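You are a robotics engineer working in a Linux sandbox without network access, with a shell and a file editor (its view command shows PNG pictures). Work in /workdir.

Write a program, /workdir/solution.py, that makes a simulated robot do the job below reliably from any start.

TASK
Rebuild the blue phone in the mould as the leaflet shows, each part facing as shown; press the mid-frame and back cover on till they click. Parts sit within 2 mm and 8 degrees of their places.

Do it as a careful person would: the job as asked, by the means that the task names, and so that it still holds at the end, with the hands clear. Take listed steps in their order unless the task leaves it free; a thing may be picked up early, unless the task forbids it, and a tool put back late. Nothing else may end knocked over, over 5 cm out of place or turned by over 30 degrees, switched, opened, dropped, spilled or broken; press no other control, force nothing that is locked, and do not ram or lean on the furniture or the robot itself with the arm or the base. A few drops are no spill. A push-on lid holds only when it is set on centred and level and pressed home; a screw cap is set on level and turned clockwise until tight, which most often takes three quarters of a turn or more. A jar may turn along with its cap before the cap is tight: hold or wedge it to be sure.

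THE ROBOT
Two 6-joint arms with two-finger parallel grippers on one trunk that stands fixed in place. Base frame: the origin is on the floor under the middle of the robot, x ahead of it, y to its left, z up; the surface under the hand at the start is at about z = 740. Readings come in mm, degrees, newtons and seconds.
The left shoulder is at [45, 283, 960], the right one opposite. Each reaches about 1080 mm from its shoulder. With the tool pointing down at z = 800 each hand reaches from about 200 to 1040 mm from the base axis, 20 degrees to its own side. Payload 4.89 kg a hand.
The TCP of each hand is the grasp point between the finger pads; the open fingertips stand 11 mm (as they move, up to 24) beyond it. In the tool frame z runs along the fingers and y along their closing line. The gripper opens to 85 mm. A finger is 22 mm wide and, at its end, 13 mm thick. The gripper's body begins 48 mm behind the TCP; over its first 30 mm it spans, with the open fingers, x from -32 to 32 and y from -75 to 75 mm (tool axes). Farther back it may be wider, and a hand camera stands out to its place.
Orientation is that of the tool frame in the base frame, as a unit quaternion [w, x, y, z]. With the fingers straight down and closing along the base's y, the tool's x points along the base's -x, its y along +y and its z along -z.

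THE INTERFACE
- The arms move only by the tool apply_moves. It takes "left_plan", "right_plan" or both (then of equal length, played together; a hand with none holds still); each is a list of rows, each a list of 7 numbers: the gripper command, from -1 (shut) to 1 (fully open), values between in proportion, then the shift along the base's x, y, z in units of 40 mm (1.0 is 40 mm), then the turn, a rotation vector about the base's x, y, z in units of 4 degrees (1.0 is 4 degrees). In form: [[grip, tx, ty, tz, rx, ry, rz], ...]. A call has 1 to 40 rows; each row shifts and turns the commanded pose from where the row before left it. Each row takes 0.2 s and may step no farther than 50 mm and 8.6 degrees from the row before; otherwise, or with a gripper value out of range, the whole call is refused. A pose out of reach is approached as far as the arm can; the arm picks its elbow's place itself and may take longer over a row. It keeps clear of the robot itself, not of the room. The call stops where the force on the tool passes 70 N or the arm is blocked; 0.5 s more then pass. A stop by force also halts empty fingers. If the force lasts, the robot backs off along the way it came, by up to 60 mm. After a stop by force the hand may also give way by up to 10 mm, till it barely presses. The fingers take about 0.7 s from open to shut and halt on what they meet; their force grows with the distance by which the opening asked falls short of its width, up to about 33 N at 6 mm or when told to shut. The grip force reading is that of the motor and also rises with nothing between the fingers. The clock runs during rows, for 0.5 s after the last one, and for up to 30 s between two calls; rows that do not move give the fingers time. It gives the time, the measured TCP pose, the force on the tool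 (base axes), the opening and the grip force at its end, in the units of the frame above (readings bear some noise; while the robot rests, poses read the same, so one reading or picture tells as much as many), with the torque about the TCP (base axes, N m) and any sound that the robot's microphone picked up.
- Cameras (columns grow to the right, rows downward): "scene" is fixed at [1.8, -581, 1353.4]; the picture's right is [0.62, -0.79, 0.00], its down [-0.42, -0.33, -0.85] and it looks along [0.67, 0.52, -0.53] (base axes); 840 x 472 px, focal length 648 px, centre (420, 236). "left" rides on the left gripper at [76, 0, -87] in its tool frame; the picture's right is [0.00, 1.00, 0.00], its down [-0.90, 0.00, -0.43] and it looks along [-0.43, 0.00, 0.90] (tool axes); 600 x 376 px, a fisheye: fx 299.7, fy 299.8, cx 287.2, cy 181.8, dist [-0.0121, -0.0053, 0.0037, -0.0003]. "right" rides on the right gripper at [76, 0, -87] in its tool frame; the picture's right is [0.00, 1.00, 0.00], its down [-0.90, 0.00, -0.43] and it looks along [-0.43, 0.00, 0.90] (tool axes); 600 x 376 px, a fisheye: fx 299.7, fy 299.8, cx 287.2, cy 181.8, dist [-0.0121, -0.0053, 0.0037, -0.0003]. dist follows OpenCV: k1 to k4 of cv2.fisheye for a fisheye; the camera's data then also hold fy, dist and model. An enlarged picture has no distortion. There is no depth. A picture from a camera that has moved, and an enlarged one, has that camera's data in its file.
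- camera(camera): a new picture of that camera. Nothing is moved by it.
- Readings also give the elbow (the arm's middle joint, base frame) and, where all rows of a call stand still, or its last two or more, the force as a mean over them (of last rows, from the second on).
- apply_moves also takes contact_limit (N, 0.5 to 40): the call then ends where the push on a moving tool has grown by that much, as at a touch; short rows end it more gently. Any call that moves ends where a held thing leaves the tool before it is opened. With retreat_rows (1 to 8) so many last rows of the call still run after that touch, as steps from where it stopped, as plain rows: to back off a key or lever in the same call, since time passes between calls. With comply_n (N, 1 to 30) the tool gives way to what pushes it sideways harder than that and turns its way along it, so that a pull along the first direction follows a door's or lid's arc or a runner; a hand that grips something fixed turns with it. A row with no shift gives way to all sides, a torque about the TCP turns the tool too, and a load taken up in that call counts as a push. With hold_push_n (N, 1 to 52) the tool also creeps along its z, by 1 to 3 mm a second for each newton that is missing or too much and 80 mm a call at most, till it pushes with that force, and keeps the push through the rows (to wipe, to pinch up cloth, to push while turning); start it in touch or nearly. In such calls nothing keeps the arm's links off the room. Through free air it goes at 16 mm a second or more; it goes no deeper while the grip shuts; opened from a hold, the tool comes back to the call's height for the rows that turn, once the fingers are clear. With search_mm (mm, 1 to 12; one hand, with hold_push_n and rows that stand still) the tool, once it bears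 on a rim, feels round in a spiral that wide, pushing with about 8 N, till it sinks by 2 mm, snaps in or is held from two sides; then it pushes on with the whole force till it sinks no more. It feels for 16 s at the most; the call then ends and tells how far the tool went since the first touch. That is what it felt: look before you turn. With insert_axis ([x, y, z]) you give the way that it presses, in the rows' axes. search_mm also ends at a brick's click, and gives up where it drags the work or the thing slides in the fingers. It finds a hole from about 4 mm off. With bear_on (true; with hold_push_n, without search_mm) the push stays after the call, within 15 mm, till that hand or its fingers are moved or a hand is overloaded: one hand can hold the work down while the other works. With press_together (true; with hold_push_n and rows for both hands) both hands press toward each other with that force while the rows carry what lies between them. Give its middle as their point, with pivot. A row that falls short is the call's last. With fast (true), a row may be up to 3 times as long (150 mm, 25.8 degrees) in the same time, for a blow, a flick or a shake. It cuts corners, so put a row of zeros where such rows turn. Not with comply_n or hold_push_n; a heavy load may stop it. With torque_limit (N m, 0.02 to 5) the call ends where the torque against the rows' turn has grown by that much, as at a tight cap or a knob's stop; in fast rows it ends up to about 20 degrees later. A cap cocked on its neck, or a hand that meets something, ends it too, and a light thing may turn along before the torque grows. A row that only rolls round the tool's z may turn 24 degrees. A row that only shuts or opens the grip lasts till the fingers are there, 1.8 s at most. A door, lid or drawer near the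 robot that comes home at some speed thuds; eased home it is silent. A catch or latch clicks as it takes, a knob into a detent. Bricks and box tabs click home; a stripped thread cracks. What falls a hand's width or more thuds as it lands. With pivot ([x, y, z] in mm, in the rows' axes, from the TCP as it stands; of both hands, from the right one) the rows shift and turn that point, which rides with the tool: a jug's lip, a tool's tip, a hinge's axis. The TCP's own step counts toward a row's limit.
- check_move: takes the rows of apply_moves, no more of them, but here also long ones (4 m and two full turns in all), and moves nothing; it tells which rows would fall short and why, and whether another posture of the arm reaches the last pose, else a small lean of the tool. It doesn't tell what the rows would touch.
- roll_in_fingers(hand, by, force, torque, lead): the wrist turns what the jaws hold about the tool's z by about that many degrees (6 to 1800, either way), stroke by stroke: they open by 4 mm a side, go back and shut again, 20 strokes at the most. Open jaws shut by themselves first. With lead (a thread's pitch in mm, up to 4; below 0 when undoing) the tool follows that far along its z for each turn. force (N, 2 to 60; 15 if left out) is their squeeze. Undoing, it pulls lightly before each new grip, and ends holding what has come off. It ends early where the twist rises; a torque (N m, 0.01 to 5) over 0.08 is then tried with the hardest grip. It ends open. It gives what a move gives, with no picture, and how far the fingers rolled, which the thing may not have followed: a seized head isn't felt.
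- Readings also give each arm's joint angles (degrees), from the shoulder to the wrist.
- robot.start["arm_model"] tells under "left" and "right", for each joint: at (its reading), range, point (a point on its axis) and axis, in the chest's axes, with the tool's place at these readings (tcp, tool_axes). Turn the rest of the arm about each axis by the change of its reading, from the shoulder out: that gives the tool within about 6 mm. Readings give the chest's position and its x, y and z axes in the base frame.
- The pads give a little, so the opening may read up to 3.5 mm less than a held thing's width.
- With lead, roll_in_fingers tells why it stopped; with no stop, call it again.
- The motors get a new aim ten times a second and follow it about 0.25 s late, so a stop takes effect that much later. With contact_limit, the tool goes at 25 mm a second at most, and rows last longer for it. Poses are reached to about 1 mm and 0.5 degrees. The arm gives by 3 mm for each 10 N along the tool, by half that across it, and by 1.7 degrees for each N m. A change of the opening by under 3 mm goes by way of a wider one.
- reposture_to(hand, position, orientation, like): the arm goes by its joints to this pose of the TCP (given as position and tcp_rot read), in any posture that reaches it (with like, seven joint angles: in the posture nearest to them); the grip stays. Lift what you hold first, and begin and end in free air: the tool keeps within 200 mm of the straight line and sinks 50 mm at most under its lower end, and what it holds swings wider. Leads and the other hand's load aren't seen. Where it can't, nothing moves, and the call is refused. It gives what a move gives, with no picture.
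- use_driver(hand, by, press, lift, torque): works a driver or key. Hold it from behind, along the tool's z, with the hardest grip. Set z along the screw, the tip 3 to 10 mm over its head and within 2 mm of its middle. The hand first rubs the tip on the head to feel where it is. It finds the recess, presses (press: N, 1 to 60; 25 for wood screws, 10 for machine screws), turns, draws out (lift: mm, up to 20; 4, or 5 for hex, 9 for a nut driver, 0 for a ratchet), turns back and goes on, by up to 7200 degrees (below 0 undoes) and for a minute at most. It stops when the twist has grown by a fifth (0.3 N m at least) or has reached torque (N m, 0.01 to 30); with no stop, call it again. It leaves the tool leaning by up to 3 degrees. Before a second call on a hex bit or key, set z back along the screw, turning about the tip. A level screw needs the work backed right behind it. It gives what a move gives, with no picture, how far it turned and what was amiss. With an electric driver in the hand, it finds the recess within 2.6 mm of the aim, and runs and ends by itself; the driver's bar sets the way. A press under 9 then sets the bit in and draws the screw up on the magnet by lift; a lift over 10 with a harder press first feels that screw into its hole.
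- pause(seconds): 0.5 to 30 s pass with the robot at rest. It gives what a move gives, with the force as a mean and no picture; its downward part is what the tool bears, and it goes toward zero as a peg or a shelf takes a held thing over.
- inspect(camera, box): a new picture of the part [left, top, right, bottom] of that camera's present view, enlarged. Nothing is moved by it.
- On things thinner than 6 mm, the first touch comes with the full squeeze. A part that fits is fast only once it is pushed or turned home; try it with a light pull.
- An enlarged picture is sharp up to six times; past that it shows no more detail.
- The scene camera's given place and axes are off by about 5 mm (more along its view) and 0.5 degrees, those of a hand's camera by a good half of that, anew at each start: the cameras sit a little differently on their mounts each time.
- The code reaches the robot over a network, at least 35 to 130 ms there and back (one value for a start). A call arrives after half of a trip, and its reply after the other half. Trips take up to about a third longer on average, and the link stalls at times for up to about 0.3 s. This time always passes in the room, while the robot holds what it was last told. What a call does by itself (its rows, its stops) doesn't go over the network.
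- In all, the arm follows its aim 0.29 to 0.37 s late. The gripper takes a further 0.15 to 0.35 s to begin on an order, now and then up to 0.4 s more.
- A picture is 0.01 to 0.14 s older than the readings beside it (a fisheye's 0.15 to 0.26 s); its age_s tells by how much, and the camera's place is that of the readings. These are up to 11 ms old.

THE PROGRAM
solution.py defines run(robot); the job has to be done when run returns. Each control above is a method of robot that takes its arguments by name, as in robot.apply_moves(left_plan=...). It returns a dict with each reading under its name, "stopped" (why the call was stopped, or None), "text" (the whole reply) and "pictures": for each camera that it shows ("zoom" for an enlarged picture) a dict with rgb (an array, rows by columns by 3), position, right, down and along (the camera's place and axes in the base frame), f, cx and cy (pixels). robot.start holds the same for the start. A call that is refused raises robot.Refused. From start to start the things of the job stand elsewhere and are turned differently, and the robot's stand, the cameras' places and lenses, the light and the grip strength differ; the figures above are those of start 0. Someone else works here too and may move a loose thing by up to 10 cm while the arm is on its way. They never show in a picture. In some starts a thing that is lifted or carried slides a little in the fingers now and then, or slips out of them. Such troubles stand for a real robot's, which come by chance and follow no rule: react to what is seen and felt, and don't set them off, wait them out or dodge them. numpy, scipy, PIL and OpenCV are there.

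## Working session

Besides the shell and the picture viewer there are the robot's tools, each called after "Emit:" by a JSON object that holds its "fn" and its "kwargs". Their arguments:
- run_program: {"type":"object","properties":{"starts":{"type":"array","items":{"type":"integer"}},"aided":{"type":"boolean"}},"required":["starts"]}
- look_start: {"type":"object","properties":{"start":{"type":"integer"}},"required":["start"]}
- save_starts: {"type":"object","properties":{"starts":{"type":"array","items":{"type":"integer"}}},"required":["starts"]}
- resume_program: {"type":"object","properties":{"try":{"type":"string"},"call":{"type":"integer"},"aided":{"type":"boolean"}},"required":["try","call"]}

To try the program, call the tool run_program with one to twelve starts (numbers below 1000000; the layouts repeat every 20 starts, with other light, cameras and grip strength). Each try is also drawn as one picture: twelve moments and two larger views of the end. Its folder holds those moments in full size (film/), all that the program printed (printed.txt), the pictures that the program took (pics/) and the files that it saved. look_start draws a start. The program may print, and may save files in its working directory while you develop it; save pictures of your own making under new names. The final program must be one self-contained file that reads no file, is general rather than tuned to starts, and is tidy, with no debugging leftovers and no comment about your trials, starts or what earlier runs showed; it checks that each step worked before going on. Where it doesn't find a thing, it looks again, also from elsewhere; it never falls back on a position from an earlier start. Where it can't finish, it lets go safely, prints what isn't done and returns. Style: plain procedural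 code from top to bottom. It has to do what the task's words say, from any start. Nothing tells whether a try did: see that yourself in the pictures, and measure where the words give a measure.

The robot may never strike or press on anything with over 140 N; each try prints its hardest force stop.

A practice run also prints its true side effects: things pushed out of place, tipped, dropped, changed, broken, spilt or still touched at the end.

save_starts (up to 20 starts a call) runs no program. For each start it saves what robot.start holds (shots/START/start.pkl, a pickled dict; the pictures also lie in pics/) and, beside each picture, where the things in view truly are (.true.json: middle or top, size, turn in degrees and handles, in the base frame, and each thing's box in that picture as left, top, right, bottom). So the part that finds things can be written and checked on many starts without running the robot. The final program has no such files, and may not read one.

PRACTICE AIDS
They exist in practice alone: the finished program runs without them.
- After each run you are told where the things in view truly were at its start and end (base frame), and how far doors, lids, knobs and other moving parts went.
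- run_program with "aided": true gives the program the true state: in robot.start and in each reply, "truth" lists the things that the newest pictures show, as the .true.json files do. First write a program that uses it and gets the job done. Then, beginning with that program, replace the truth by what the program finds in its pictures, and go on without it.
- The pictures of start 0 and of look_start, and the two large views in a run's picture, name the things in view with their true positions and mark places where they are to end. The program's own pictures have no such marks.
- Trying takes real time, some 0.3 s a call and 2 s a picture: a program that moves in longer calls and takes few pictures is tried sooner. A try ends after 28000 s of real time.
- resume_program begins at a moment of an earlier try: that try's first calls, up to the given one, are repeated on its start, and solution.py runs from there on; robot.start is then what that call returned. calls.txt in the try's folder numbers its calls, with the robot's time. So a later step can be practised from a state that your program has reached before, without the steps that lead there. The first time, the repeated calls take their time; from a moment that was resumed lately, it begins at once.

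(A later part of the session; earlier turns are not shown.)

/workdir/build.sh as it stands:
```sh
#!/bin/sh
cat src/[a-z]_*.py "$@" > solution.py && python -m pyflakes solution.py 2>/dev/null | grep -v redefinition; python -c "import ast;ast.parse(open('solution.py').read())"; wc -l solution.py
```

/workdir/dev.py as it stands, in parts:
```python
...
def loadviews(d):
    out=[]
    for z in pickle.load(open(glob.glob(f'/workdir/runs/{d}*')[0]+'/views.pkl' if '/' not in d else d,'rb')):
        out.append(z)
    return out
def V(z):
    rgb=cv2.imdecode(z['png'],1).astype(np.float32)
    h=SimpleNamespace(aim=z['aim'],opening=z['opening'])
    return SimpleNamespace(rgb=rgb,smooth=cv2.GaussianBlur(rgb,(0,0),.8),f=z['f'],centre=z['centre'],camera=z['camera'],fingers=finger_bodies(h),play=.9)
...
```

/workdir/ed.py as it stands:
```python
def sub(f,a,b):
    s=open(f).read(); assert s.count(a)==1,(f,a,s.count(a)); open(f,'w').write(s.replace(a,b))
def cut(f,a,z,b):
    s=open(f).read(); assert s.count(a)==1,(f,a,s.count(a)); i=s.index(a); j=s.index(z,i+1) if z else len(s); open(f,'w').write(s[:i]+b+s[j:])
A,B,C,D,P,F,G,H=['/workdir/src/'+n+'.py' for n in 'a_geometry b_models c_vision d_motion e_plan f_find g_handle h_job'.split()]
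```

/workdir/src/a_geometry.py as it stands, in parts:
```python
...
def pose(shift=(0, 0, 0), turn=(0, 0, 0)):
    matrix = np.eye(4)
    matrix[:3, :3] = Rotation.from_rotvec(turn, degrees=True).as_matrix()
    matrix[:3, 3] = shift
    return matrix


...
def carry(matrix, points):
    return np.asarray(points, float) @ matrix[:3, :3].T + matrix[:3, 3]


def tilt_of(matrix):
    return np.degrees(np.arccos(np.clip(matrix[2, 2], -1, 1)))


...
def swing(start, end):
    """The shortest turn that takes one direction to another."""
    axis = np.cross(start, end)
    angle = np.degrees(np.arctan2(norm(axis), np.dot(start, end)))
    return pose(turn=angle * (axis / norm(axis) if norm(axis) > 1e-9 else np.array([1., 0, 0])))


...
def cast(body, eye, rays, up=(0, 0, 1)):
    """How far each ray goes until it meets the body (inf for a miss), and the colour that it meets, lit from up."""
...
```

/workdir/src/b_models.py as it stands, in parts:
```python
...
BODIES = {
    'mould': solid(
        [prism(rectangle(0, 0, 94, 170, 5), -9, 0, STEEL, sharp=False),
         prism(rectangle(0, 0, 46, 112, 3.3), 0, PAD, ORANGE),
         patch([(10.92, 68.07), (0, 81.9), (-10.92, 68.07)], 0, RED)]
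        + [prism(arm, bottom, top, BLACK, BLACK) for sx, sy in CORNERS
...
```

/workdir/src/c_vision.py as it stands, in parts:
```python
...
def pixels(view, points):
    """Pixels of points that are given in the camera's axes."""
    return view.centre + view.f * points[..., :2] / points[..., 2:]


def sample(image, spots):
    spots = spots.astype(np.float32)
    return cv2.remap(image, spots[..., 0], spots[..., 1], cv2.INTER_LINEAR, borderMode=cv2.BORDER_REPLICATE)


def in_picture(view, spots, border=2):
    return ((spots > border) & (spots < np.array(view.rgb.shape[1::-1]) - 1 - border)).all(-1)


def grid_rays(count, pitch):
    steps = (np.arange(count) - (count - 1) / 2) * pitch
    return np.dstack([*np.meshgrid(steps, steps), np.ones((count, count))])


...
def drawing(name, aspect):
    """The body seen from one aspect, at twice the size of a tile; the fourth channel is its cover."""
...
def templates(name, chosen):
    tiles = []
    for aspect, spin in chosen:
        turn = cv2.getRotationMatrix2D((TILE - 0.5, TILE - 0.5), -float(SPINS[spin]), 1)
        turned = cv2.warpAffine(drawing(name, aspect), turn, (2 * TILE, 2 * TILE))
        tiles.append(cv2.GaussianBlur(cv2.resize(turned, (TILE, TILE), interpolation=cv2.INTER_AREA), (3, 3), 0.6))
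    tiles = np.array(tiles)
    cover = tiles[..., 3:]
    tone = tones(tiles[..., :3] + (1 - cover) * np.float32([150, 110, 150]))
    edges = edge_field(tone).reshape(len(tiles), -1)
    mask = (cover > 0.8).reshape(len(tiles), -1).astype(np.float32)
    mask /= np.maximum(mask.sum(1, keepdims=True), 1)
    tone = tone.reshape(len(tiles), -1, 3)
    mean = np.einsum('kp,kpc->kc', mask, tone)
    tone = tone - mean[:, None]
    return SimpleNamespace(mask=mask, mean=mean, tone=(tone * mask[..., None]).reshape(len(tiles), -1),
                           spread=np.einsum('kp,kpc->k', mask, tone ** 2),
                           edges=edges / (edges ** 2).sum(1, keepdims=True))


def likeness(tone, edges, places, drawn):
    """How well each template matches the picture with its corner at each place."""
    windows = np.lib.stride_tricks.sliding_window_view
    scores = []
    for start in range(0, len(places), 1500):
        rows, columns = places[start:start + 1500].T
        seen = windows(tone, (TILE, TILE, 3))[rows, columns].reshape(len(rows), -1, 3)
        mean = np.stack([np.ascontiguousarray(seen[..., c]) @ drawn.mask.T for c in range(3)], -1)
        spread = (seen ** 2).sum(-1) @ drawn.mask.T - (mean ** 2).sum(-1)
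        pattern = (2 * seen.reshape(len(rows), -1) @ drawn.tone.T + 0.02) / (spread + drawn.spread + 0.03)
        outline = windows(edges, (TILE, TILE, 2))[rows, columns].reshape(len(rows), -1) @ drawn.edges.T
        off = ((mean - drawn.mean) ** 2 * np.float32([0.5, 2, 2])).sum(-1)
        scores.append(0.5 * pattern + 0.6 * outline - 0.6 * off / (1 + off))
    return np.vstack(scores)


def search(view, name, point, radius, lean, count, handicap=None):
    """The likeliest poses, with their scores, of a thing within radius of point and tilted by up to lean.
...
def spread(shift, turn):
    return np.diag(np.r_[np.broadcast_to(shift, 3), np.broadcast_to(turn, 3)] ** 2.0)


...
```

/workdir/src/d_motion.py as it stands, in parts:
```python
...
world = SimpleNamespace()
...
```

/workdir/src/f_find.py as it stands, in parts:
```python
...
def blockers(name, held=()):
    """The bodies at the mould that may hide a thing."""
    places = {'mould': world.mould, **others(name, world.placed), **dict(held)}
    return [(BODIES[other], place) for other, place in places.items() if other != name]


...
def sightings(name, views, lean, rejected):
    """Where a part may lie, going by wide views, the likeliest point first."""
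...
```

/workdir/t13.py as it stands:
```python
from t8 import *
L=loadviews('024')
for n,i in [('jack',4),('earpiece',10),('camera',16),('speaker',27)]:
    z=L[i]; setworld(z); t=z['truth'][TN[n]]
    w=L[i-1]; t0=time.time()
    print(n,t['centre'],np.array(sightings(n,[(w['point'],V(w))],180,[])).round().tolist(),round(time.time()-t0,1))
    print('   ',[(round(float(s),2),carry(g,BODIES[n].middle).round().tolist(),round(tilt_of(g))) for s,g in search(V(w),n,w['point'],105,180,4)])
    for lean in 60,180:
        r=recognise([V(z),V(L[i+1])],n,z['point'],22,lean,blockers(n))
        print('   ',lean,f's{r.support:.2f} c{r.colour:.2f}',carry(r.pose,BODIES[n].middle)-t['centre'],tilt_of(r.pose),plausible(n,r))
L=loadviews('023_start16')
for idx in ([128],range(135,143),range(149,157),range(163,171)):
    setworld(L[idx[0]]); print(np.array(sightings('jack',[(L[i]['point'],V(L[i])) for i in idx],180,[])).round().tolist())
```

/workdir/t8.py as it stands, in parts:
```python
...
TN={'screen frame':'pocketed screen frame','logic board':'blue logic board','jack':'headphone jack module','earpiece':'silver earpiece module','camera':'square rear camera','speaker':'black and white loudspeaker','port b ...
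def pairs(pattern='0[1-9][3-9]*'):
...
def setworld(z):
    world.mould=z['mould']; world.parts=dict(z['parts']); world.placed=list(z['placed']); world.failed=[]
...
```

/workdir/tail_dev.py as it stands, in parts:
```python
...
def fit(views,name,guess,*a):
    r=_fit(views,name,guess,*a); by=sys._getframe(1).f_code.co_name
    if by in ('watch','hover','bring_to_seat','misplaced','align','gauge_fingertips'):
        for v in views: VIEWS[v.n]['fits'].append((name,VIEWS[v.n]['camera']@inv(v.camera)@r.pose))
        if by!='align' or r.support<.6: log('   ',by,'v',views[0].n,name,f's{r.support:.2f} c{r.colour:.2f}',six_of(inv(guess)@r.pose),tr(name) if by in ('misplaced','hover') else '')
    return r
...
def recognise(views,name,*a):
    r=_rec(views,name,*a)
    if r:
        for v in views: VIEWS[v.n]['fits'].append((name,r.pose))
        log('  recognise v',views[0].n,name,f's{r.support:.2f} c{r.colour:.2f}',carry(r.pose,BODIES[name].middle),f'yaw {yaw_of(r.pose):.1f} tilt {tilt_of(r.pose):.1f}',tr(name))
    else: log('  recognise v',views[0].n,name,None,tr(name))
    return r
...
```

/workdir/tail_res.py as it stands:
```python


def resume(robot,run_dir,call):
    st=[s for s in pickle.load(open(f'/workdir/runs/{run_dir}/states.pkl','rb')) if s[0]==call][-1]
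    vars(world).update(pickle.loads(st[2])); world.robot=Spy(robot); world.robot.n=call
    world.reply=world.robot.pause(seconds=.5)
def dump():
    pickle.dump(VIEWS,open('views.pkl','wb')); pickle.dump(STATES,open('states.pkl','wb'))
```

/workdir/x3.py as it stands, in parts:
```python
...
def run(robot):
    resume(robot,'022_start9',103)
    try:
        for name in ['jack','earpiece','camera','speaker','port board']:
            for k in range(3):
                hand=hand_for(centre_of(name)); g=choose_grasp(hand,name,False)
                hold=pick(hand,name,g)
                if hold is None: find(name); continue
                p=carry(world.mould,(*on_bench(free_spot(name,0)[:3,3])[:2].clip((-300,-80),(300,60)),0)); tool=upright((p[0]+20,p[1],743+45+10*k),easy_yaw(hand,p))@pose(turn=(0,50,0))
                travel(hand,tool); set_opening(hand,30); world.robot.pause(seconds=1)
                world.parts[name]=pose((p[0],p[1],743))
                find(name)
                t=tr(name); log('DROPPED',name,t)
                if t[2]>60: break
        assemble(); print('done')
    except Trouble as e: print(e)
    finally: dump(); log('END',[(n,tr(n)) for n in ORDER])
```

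View /workdir/v/a.png

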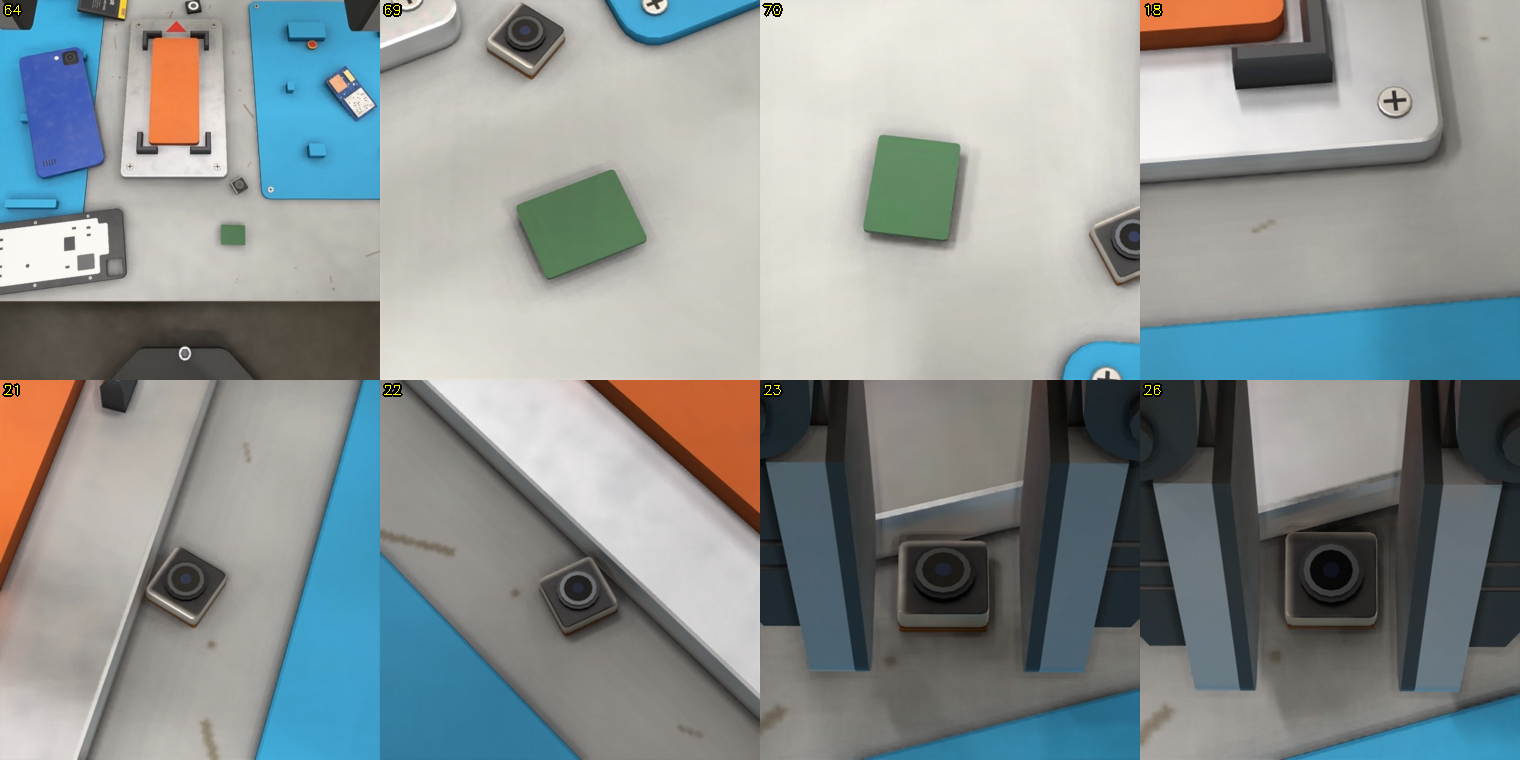

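```bash
cd /workdir && cat > t14.py <<'E'
from t8 import *
L=loadviews('025'); n='port board'
z=L[69]; setworld(z); t=z['truth'][TN[n]]
for i in (64,69,70):
    w=L[i]; print([(round(float(s),2),carry(g,BODIES[n].middle).round().tolist(),round(tilt_of(g))) for s,g in search(V(w),n,w['point'],105 if i==64 else 22,180,4)])
for yaw in (88,-92):
    P=pose(t['centre'],(0,0,yaw))@pose(turn=(180,0,0))@pose(-BODIES[n].middle)
    r=fit([V(L[69]),V(L[70])],n,P,spread(2,10),2); print(r.support,r.colour,tilt_of(r.pose))
# measured colours of each model colour, over the runs
import collections
acc=collections.defaultdict(list)
for d,i,a,b in pairs('02[23]*'):
    if not a['fits']: continue
    n,P=a['fits'][-1]; t=b['truth'].get(TN.get(n))
    if not t or norm(carry(P,BODIES[n].middle)-t['centre'])>4 or tilt_of(P)>20 or n in a['placed']: continue
    v=V(b); body=BODIES[n]; seen=inv(v.camera)@b['fits'][-1][1]
    toward = carry(seen, body.middle); rays = carry(swing([0, 0, 1], toward), grid_rays(60, body.radius / 29 / norm(toward)).reshape(-1, 3)); eye = inv(seen)
    depth, colour = cast(body, eye[:3, 3], rays @ eye[:3, :3].T); ok=np.isfinite(depth)&in_picture(v,pixels(v,rays))
    f=sample(v.smooth, pixels(v, rays[ok])[None])[0]; c=colour[ok].round()
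    for u in np.unique(c,axis=0):
        m=(c==u).all(1)
        if m.mean()>.04: acc[n,tuple(u.astype(int).tolist())].append(np.median(f[m],0))
for k in sorted(acc): print(k,len(acc[k]),np.median(acc[k],0).round(),np.std(acc[k],0).round())
E
python t14.py
```

```text
[(0.68, [433.0, -12.0, 745.0], 106), (0.6, [356.0, -62.0, 745.0], 87), (0.59, [484.0, 75.0, 745.0], 91), (0.59, [335.0, 36.0, 745.0], 91)]
[(0.68, [347.0, -50.0, 744.0], 113), (0.64, [346.0, -52.0, 744.0], 111), (0.63, [346.0, -52.0, 744.0], 114), (0.63, [346.0, -51.0, 744.0], 113)]
[(0.64, [357.0, -64.0, 744.0], 115), (0.64, [359.0, -63.0, 744.0], 115), (0.64, [366.0, -50.0, 744.0], 92), (0.63, [366.0, -56.0, 744.0], 92)]
0.7711621213272231 0.1890006097937964 179.92433358357673
0.7790390287472269 0.23273306911771047 179.83283430173705
('back cover', (33, 41, 96)) 6 [18. 47. 81.] [15.  8.  9.]
('back cover', (55, 68, 160)) 14 [ 61.  83. 152.] [18. 20. 25.]
('battery', (37, 37, 38)) 3 [32. 33. 34.] [5. 6. 3.]
('battery', (62, 62, 64)) 11 [51. 52. 54.] [5. 5. 7.]
('battery', (170, 170, 170)) 11 [164. 163. 160.] [13. 12. 11.]
('battery', (215, 175, 35)) 11 [200. 165.  45.] [13. 10.  9.]
('camera', (45, 45, 46)) 19 [54. 54. 53.] [18. 19. 19.]
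('camera', (64, 64, 66)) 19 [38. 41. 46.] [30. 30. 29.]
('camera', (68, 68, 70)) 19 [57. 57. 58.] [10. 11. 11.]
('camera', (110, 113, 116)) 19 [85. 86. 87.] [26. 28. 30.]
('camera', (125, 125, 120)) 19 [ 99. 102. 101.] [20. 16. 19.]
('camera', (155, 153, 148)) 19 [114. 115. 111.] [25. 22. 21.]
('earpiece', (52, 52, 54)) 15 [62. 59. 57.] [16. 16. 15.]
('earpiece', (114, 115, 116)) 15 [ 97. 101.  97.] [19. 15. 24.]
('earpiece', (190, 191, 194)) 15 [222. 217. 202.] [28. 28. 29.]
('jack', (31, 31, 32)) 17 [40. 43. 48.] [20. 16. 15.]
('jack', (52, 52, 54)) 17 [61. 64. 66.] [14. 13. 12.]
('jack', (84, 84, 84)) 3 [39. 50. 51.] [10.  8. 11.]
('jack', (140, 140, 140)) 17 [124. 125. 122.] [24. 22. 21.]
('jack', (215, 185, 105)) 17 [189. 167. 108.] [55. 52. 38.]
('logic board', (30, 70, 135)) 12 [ 57.  79. 111.] [16. 14. 15.]
('logic board', (190, 191, 194)) 12 [207. 205. 195.] [34. 33. 31.]
('logic board', (195, 140, 100)) 12 [199. 141. 103.] [31. 23. 18.]
('logic board', (215, 185, 105)) 12 [230. 188. 119.] [34. 39. 32.]
('mid-frame', (37, 37, 37)) 3 [37. 44. 50.] [7. 7. 7.]
('mid-frame', (62, 62, 62)) 12 [57. 57. 56.] [10.  8.  8.]
('mid-frame', (190, 191, 194)) 12 [180. 184. 186.] [24. 22. 21.]
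('motor', (155, 120, 50)) 15 [103.  87.  59.] [27. 20. 22.]
('motor', (195, 55, 50)) 15 [196.  63.  56.] [16. 12. 12.]
('motor', (200, 160, 75)) 15 [196. 129.  83.] [37. 38. 25.]
('port board', (45, 135, 60)) 14 [ 53. 119.  67.] [12.  9.  9.]
('port board', (114, 115, 116)) 3 [ 73.  99. 105.] [41. 35. 36.]
('port board', (190, 191, 194)) 14 [213. 200. 188.] [33. 33. 35.]
('port board', (215, 185, 105)) 14 [230. 190. 117.] [29. 34. 31.]
('screen frame', (52, 52, 54)) 18 [56. 56. 55.] [12. 14. 15.]
('screen frame', (85, 86, 90)) 18 [85. 86. 87.] [7. 6. 7.]
('screen frame', (190, 191, 194)) 18 [166. 167. 164.] [15. 14. 17.]
('speaker', (31, 31, 32)) 15 [39. 40. 40.] [14. 10. 11.]
('speaker', (52, 52, 54)) 15 [63. 63. 62.] [8. 7. 8.]
('speaker', (88, 92, 102)) 15 [93. 96. 98.] [10.  9. 10.]
('speaker', (215, 215, 215)) 15 [226. 226. 217.] [17. 16. 17.]
```

```bash
cd /workdir && python - <<'E'
from ed import *
sub(B,"(45, 135, 60)","(55, 122, 68)")
sub(B,"(30, 70, 135)","(45, 75, 122)")
sub(C,"spread=np.einsum('kp,kpc->k', mask, tone ** 2),\n","spread=np.einsum('kp,kpc->k', mask, tone ** 2),\n                           area=np.minimum(1, 4 * cover.sum((1, 2, 3)) / drawing(name, 0)[..., 3].sum()),\n")
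sub(C,"0.5 * pattern + 0.6 * outline - 0.6 * off / (1 + off))","0.5 * pattern + 0.6 * outline - 0.6 * off / (1 + off) - 0.3 * (1 - drawn.area))")
E
sed -i '/^# measured/,$d' t14.py; cat >> t14.py <<'E'
r=recognise([V(L[69]),V(L[70])],n,z['point'],22,180,blockers(n)); print(r.support,r.colour,tilt_of(r.pose))
for d,i,a,b in pairs('0[12][268]_start13'):
    t=b['truth'].get(TN['motor'])
    if a['fits'] and a['fits'][0][0]=='motor' and t['tilt']==90 and norm(np.array(t['centre'])-a['point'])<20:
        setworld(a); r=recognise([V(a),V(b)],'motor',a['point'],22,180,blockers('motor')); print(d,i,r.support,r.colour,tilt_of(r.pose))
        L=loadviews(d); world.parts.pop('motor',None)
        print(t['centre'],np.array(sightings('motor',[(w['point'],V(w)) for w in L[9:17]],180,[])).round().tolist())
E
python t14.py; python t13.py | grep -v '^    \['
```

```text
[(0.61, [356.0, -52.0, 745.0], 164), (0.48, [433.0, -12.0, 745.0], 106), (0.39, [335.0, 36.0, 745.0], 91), (0.39, [486.0, 75.0, 745.0], 93)]
[(0.6, [355.0, -51.0, 744.0], 155), (0.6, [355.0, -51.0, 744.0], 155), (0.52, [357.0, -51.0, 744.0], 126), (0.51, [354.0, -50.0, 744.0], 168)]
[(0.61, [357.0, -52.0, 744.0], 155), (0.61, [357.0, -52.0, 744.0], 155), (0.56, [357.0, -53.0, 744.0], 173), (0.56, [357.0, -53.0, 744.0], 173)]
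0.7711177827820195 0.4820535118540781 179.92147045081694
0.7778374842729481 0.4871009906255992 179.83430217601443
0.8306898630688511 0.5599333636371115 179.79793386523195
016_start13 39 0.509095577383498 0.6564520669019825 90.70837787481369
[568.0, -315.0, 745.0] [[366.0, -342.0, 732.0], [569.0, -317.0, 741.0], [375.0, 163.0, 744.0]]
018_start13 43 0.5271655713875159 0.6663172660318293 90.41377283735004
[568.0, -315.0, 745.0] [[570.0, -314.0, 738.0], [564.0, -58.0, 744.0], [560.0, -45.0, 744.0]]
022_start13 39 0.5043989662631518 0.5480860778012255 88.75598921283569
[568.0, -315.0, 745.0] [[363.0, -343.0, 739.0], [568.0, -318.0, 743.0], [445.0, -84.0, 749.0]]
jack [573.0, -199.0, 745.0] [[572.0, -199.0, 748.0], [588.0, -155.0, 747.0], [547.0, -135.0, 739.0]] 5.0
    60 s0.39 c0.20 [-0.28 -0.81 -1.24] 1.239430255759908 True
    180 s0.85 c0.48 [-0.35 -0.91 -1.19] 179.1663234676745 True
earpiece [356.0, -283.0, 742.0] [[358.0, -283.0, 734.0], [313.0, -315.0, 746.0], [325.0, -315.0, 745.0]] 4.4
    60 s0.22 c0.46 [  2.41  -1.24 -18.13] 63.90857427402466 False
    180 s0.75 c0.86 [-0.27 -0.35 -2.21] 178.48940290139416 True
camera [551.0, -164.0, 746.0] [[551.0, -166.0, 750.0]] 3.5
    60 s0.15 c0.00 [-3.57 23.56 -4.37] 8.748186245120882 False
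    180 s0.81 c0.84 [ 0.16 -1.4   1.23] 179.01376347209472 True
speaker [586.0, -39.0, 742.0] [[585.0, -41.0, 748.0], [545.0, -29.0, 744.0], [545.0, 28.0, 744.0]] 3.5
    60 s0.11 c0.19 [-9.18  5.1  -3.97] 69.24319158035966 False
    180 s0.83 c0.87 [ 0.11 -0.83 -0.32] 178.7282486091256 True
[[550.0, -141.0, 748.0], [543.0, -18.0, 751.0], [554.0, -66.0, 749.0]]
[[552.0, -140.0, 748.0], [394.0, 269.0, 745.0], [315.0, 269.0, 744.0]]
[[548.0, -140.0, 750.0], [364.0, -374.0, 745.0], [466.0, 268.0, 749.0]]
[[550.0, -141.0, 746.0], [451.0, 274.0, 746.0], [396.0, 273.0, 744.0]]
```

```bash
cd /workdir && sed -i 's/743+45+10\*k/743+52+10*k/; s/for k in range(3):/for k in range(2):/' x3.py && ./build.sh tail_dev.py tail_res.py x3.py
```

```text
1564 solution.py
```

Emit:
{"fn": "resume_program", "kwargs": {"try": "022_start9", "call": 103, "aided": true}}

```text
start 9: the program ran to its end; ended at 901 s after 219 calls; force stops 0; side effects: none; picture: runs/026_start9/film.png
truly, at the start (base frame, mm): pocketed screen frame middle [405.0, 313.0, 743.0], turned -113.0 degrees; blue logic board middle [487.0, -169.0, 752.0], turned 36.0 degrees; headphone jack module middle [633.0, -189.0, 742.0], turned 0.0 degrees; silver earpiece module middle [401.0, -281.0, 742.0], turned 113.0 degrees; square rear camera middle [588.0, -156.0, 746.0], turned -43.0 degrees; black and white loudspeaker middle [645.0, -14.0, 742.0], turned -50.0 degrees; green port board middle [350.0, -193.0, 742.0], turned 126.0 degrees; round vibration motor middle [545.0, -140.0, 745.0], turned -45.0 degrees; yellow-banded battery middle [600.0, 79.0, 749.0], turned 178.0 degrees; small mid-frame middle [343.0, 99.0, 745.0], turned -173.0 degrees; blue back cover middle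 [468.0, 107.0, 753.0], turned -74.0 degrees; leaflet middle [774.0, -76.0, 873.0], turned -91.0 degrees; label feeder middle [411.0, -440.0, 777.0], turned -90.0 degrees; label middle [371.0, -440.0, 815.0], turned -90.0 degrees; orange narrow plug middle [427.0, 418.0, 743.0], turned -90.0 degrees; orange wide plug middle [427.0, 482.0, 744.0], turned -90.0 degrees
truly, at the end (base frame, mm): pocketed screen frame middle [405.0, 313.0, 743.0], turned -113.0 degrees; blue logic board middle [487.0, -169.0, 752.0], turned 36.0 degrees; headphone jack module middle [522.0, -290.0, 742.0], turned -180.0 degrees; silver earpiece module middle [398.0, -294.0, 742.0], turned 2.0 degrees; square rear camera middle [483.0, -55.0, 743.0], turned -86.0 degrees; black and white loudspeaker middle [590.0, 9.0, 742.0], turned -12.0 degrees; green port board middle [445.0, -64.0, 748.0], turned -121.0 degrees; round vibration motor middle [545.0, -140.0, 745.0], turned -45.0 degrees; yellow-banded battery middle [600.0, 79.0, 749.0], turned 178.0 degrees; small mid-frame middle [343.0, 99.0, 745.0], turned -173.0 degrees; blue back cover middle [468.0, 107.0, 753.0], turned -74.0 degrees; white narrow plug middle [427.0, 548.0, 743.0], turned -90.0 degrees; orange wide plug middle [427.0, 482.0, 744.0], turned -90.0 degrees; orange narrow plug middle [427.0, 418.0, 743.0], turned -90.0 degrees; orange test lead middle [321.0, 450.0, 742.0]; leaflet middle [786.0, -78.0, 873.0], turned -89.0 degrees
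truly, parts that move: mailer left back ear turns from 90 (shut) to 0 (open) degrees: 0 at the start, 0 to 0 on the way, 0 at the end; mailer left lid wing turns from 90 (shut) to 0 (open) degrees: 0 at the start, 0 to 0 on the way, 0 at the end; mailer left wall top turns from 90 (shut) to 0 (open) degrees: 0 at the start, 0 to 0 on the way, 0 at the end; mailer left inner wall turns from 90 (shut) to 0 (open) degrees: 0 at the start, 0 to 0 on the way, 0 at the end; mailer left outer wall turns from 90 (shut) to 0 (open) degrees: -0 at the start, -0 to -0 on the way, -0 at the end
the port board was not found
```

```bash
cd /workdir; ls; wc -l src/*.py; cat build.sh; cat x3.py; tail -60 runs/026_start9/log.txt
```

```text
build.sh
cal.py
collect.py
data.py
dev.py
ed.py
eng.py
exp1.py
exp2.py
exp3.py
exp_lib.py
fit_batt.pkl
fit_board.pkl
fit_cam.pkl
fit_cover.pkl
fit_ear.pkl
fit_frame.pkl
fit_jack.pkl
fit_mid.pkl
fit_motor.pkl
fit_port.pkl
fit_spk.pkl
init.pkl
lib0.py
m2.py
m3.py
m4.py
m5.py
m6.py
m7.py
m8.py
m9.py
m_mould.py
mont.py
mos.py
mould_fit.pkl
mould_fit2.pkl
mould_fit3.pkl
o1.txt
o2.txt
pics
q.py
runs
shots
solution.py
src
src_old
start0
summ.py
t1.py
t10.py
t11.py
t12.py
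t13.py
t14.py
t2.py
t3.py
t4.py
t5.py
t6.py
t7.py
t8.py
t9.py
tail_dev.py
tail_log.py
tail_res.py
v
x1.py
x2.py
x3.py
  120 src/a_geometry.py
   93 src/b_models.py
  283 src/c_vision.py
  187 src/d_motion.py
  292 src/e_plan.py
  151 src/f_find.py
  197 src/g_handle.py
  131 src/h_job.py
 1454 total
#!/bin/sh
cat src/[a-z]_*.py "$@" > solution.py && python -m pyflakes solution.py 2>/dev/null | grep -v redefinition; python -c "import ast;ast.parse(open('solution.py').read())"; wc -l solution.py


_bring=bring_to_seat; BIASED=set(); RNG=np.random.default_rng(1)
def bring_to_seat(hand,name,hold,seat):
    if name not in BIASED and name not in PRESSED:
        BIASED.add(name); a=RNG.uniform(0,7); b=pose((1.8*np.cos(a),1.8*np.sin(a),0),(0,0,RNG.normal()*(4 if is_small(name) else .7))); log('BIAS',six_of(b)); seat=seat@b
    return _bring(hand,name,hold,seat)
def run(robot):
    resume(robot,'022_start9',103)
    try:
        for name in ['jack','earpiece','camera','speaker','port board']:
            for k in range(2):
                hand=hand_for(centre_of(name)); g=choose_grasp(hand,name,False)
                hold=pick(hand,name,g)
                if hold is None: find(name); continue
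                p=carry(world.mould,(*on_bench(free_spot(name,0)[:3,3])[:2].clip((-300,-80),(300,60)),0)); tool=upright((p[0]+20,p[1],743+52+10*k),easy_yaw(hand,p))@pose(turn=(0,50,0))
                travel(hand,tool); set_opening(hand,30); world.robot.pause(seconds=1)
                world.parts[name]=pose((p[0],p[1],743))
                find(name)
                t=tr(name); log('DROPPED',name,t)
                if t[2]>60: break
        assemble(); print('done')
    except Trouble as e: print(e)
    finally: dump(); log('END',[(n,tr(n)) for n in ORDER])
[170] approach True
[172]     watch v 22 speaker s0.73 c0.63 [-0.06 -0.18 -0.   -0.19 -0.08  0.55] 
[174]     watch v 23 speaker s0.77 c0.54 [-0.02  0.02 -0.   -0.15  0.01 -0.66] 
[174] pick speaker (np.True_, array([  6.47,   0.09,  -0.  ,  -0.32,   0.21, -90.12])) 11.640000000000043 14.7 12.3
[181]   recognise v 24 speaker s0.87 c0.91 [561.11 -22.87 753.51] yaw 84.7 tilt 38.5 ([561.0, -22.0, 755.0], -96.0, 38)
[181] find speaker [561.11 -22.87 755.74] yaw 84.7 tilt 38.5 ([561.0, -22.0, 755.0], -96.0, 38) cpu 56
[181] DROPPED speaker ([561.0, -22.0, 755.0], -96.0, 38)
[181] choose_grasp right speaker ('width 14.6 pitch 0.0 slide 3.3 rise 1.0 bite 3.4 length 13.2 grounded 0.0 cramp 0.0 leaflet 0.0 flush 0.0 cost 15.1', 'INDIRECT', 'wrist -33 lean 38')
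[183] touch short 0.0
[184]     hover v 26 speaker s0.80 c0.90 [ 0.26  0.79 -0.03  0.62  0.42 -0.39] ([561.0, -22.0, 755.0], -96.0, 38)
[186] touch short 0.0
[186] approach True
[188]     watch v 27 speaker s0.77 c0.78 [ 0.15 -0.35  0.   -0.45  0.2  -0.15] 
[189] pick speaker (False, array([ 3.41, -0.06, -1.11, -0.02, -0.06, 90.03])) 11.640000000000022 15.2 9.9
[196]   recognise v 28 speaker s0.56 c0.15 [544.93 -29.75 746.44] yaw -96.1 tilt 69.1 ([590.0, 9.0, 742.0], -12.0, 0)
[196]   recognise v 28 speaker s0.47 c0.08 [543.49 -31.73 747.81] yaw -131.9 tilt 63.8 ([590.0, 9.0, 742.0], -12.0, 0)
[198] sightings speaker 180 [[589.0, 10.0, 744.0], [547.0, 34.0, 735.0], [545.0, -27.0, 744.0]]
[202]   recognise v 31 speaker s0.90 c0.95 [590.3    9.37 741.5 ] yaw 168.1 tilt 0.9 ([590.0, 9.0, 742.0], -12.0, 0)
[202] find speaker [590.17   9.5  742.23] yaw 168.1 tilt 0.0 ([590.0, 9.0, 742.0], -12.0, 0) cpu 69
[202] DROPPED speaker ([590.0, 9.0, 742.0], -12.0, 0)
[202] choose_grasp right port board ('width 20.6 pitch 0.0 slide 0.0 rise 0.0 bite 3.7 length 14.6 grounded 1.0 cramp 0.0 leaflet 0.0 flush 1.0 cost 12.1', 'INDIRECT', 'wrist 18 lean 0')
[204] touch short 0.0
[205]     hover v 33 port board s0.90 c0.76 [ 0.58  1.58 -0.22  0.14 -0.06 -0.17] ([350.0, -193.0, 742.0], 126.0, 0)
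[207]    stop touch g stopped in row 11 (right hand): the force on the tool changed by as much as was asked; the commanded pose now  [0.4, 0.3, -0.4]
[207] touch short 2.6
[207] approach True
[209]     watch v 34 port board s0.81 c0.61 [ 0.14  0.33 -0.   -0.04 -0.2   0.29] 
[211]     watch v 35 port board s0.64 c0.56 [ 0.05 -0.06 -0.   -0.11 -0.18  0.06] 
[211] pick port board (np.True_, array([-0.26,  0.17, -0.  ,  0.19, -0.41, 90.35])) 17.60000000000008 21.0 8.2
[218]   recognise v 36 port board s0.21 c0.00 [427.27 -36.95 712.43] yaw 60.6 tilt 60.6 ([445.0, -64.0, 748.0], -121.0, 90)
[218]   recognise v 36 port board s0.00 c0.00 [438.93 -30.1  707.06] yaw -112.5 tilt 64.7 ([445.0, -64.0, 748.0], -121.0, 90)
[220] sightings port board 180 [[443.0, -66.0, 744.0], [354.0, 41.0, 741.0], [332.0, 37.0, 746.0]]
[224]   recognise v 39 port board s0.24 c0.18 [443.29 -65.25 753.83] yaw 53.9 tilt 55.1 ([445.0, -64.0, 748.0], -121.0, 90)
[224]   recognise v 39 port board s0.53 c0.32 [445.01 -65.23 748.19] yaw -72.1 tilt 89.9 ([445.0, -64.0, 748.0], -121.0, 90)
[228]   recognise v 41 port board s0.14 c0.04 [336.56  46.5  764.65] yaw 137.2 tilt 63.5 ([445.0, -64.0, 748.0], -121.0, 90)
[228]   recognise v 41 port board s0.23 c-0.07 [335.4   37.38 741.84] yaw 112.1 tilt 71.5 ([445.0, -64.0, 748.0], -121.0, 90)
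[232]   recognise v 43 port board s0.11 c-0.11 [334.8   57.66 735.26] yaw 54.6 tilt 48.7 ([445.0, -64.0, 748.0], -121.0, 90)
[232]   recognise v 43 port board s0.32 c-0.15 [341.94  39.9  736.81] yaw 147.6 tilt 115.3 ([445.0, -64.0, 748.0], -121.0, 90)
[250] sightings port board 180 [[635.0, 327.0, 744.0], [479.0, 325.0, 744.0], [670.0, 327.0, 744.0]]
[255]   recognise v 53 port board s0.24 c0.13 [652.63 327.91 735.09] yaw -92.3 tilt 72.7 ([445.0, -64.0, 748.0], -121.0, 90)
[255]   recognise v 53 port board s0.21 c0.06 [663.65 322.96 722.96] yaw -93.2 tilt 92.1 ([445.0, -64.0, 748.0], -121.0, 90)
[259]   recognise v 55 port board s0.18 c-0.12 [456.02 322.13 750.75] yaw -82.1 tilt 68.1 ([445.0, -64.0, 748.0], -121.0, 90)
[259]   recognise v 55 port board s0.17 c-0.25 [468.53 325.06 771.44] yaw -144.8 tilt 118.3 ([445.0, -64.0, 748.0], -121.0, 90)
[263]   recognise v 57 port board s0.14 c-0.17 [694.81 322.92 745.12] yaw -115.3 tilt 59.6 ([445.0, -64.0, 748.0], -121.0, 90)
[263]   recognise v 57 port board s0.40 c-0.12 [682.95 319.59 740.62] yaw 95.9 tilt 70.3 ([445.0, -64.0, 748.0], -121.0, 90)
[280] sightings port board 180 [[485.0, -318.0, 741.0], [458.0, 324.0, 742.0], [554.0, -46.0, 743.0]]
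[284]   recognise v 67 port board s0.13 c-0.22 [ 491.42 -323.82  732.5 ] yaw -33.8 tilt 55.1 ([445.0, -64.0, 748.0], -121.0, 90)
[284]   recognise v 67 port board s0.16 c0.01 [ 498.51 -319.31  740.59] yaw 101.6 tilt 74.9 ([445.0, -64.0, 748.0], -121.0, 90)
[289]   recognise v 69 port board s0.22 c-0.12 [450.96 316.2  743.34] yaw -145.9 tilt 60.1 ([445.0, -64.0, 748.0], -121.0, 90)
[289]   recognise v 69 port board s0.25 c0.10 [439.43 326.4  734.43] yaw 0.0 tilt 62.4 ([445.0, -64.0, 748.0], -121.0, 90)
[293]   recognise v 71 port board s0.13 c-0.08 [553.69 -29.49 766.76] yaw 50.3 tilt 58.2 ([445.0, -64.0, 748.0], -121.0, 90)
[293]   recognise v 71 port board s0.17 c-0.02 [544.31 -34.44 754.07] yaw -99.9 tilt 114.5 ([445.0, -64.0, 748.0], -121.0, 90)
[310] sightings port board 180 [[486.0, 44.0, 744.0], [503.0, 44.0, 744.0], [416.0, 45.0, 746.0]]
[314]   recognise v 81 port board s0.07 c-0.10 [488.7   70.85 750.07] yaw -86.2 tilt 66.3 ([445.0, -64.0, 748.0], -121.0, 90)
[314]   recognise v 81 port board s0.51 c0.33 [490.43  64.68 772.2 ] yaw 59.5 tilt 110.4 ([445.0, -64.0, 748.0], -121.0, 90)
[318]   recognise v 83 port board s0.27 c0.06 [530.84  37.27 720.15] yaw -70.8 tilt 67.1 ([445.0, -64.0, 748.0], -121.0, 90)
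[318]   recognise v 83 port board s0.28 c-0.14 [501.41  52.74 791.96] yaw 138.3 tilt 120.1 ([445.0, -64.0, 748.0], -121.0, 90)
[322]   recognise v 85 port board s0.16 c0.00 [420.32  31.67 739.53] yaw 144.2 tilt 59.3 ([445.0, -64.0, 748.0], -121.0, 90)
[322]   recognise v 85 port board s0.27 c-0.22 [437.45  34.5  750.23] yaw 91.6 tilt 71.2 ([445.0, -64.0, 748.0], -121.0, 90)
[322] END [('screen frame', ([405.0, 313.0, 743.0], -113.0, 0)), ('logic board', ([487.0, -169.0, 752.0], 36.0, 15)), ('camera', ([483.0, -55.0, 743.0], -86.0, 180)), ('earpiece', ([398.0, -294.0, 742.0], 2.0, 180)), ('jack', ([522.0, -290.0, 742.0], -180.0, 180)), ('motor', ([545.0, -140.0, 745.0], -45.0, 0)), ('port board', ([445.0, -64.0, 748.0], -121.0, 90)), ('speaker', ([590.0, 9.0, 742.0], -12.0, 0)), ('battery', ([600.0, 79.0, 749.0], 178.0, 18)), ('mid-frame', ([343.0, 99.0, 745.0], -173.0, 3)), ('back cover', ([468.0, 107.0, 753.0], -74.0, 6))]
```

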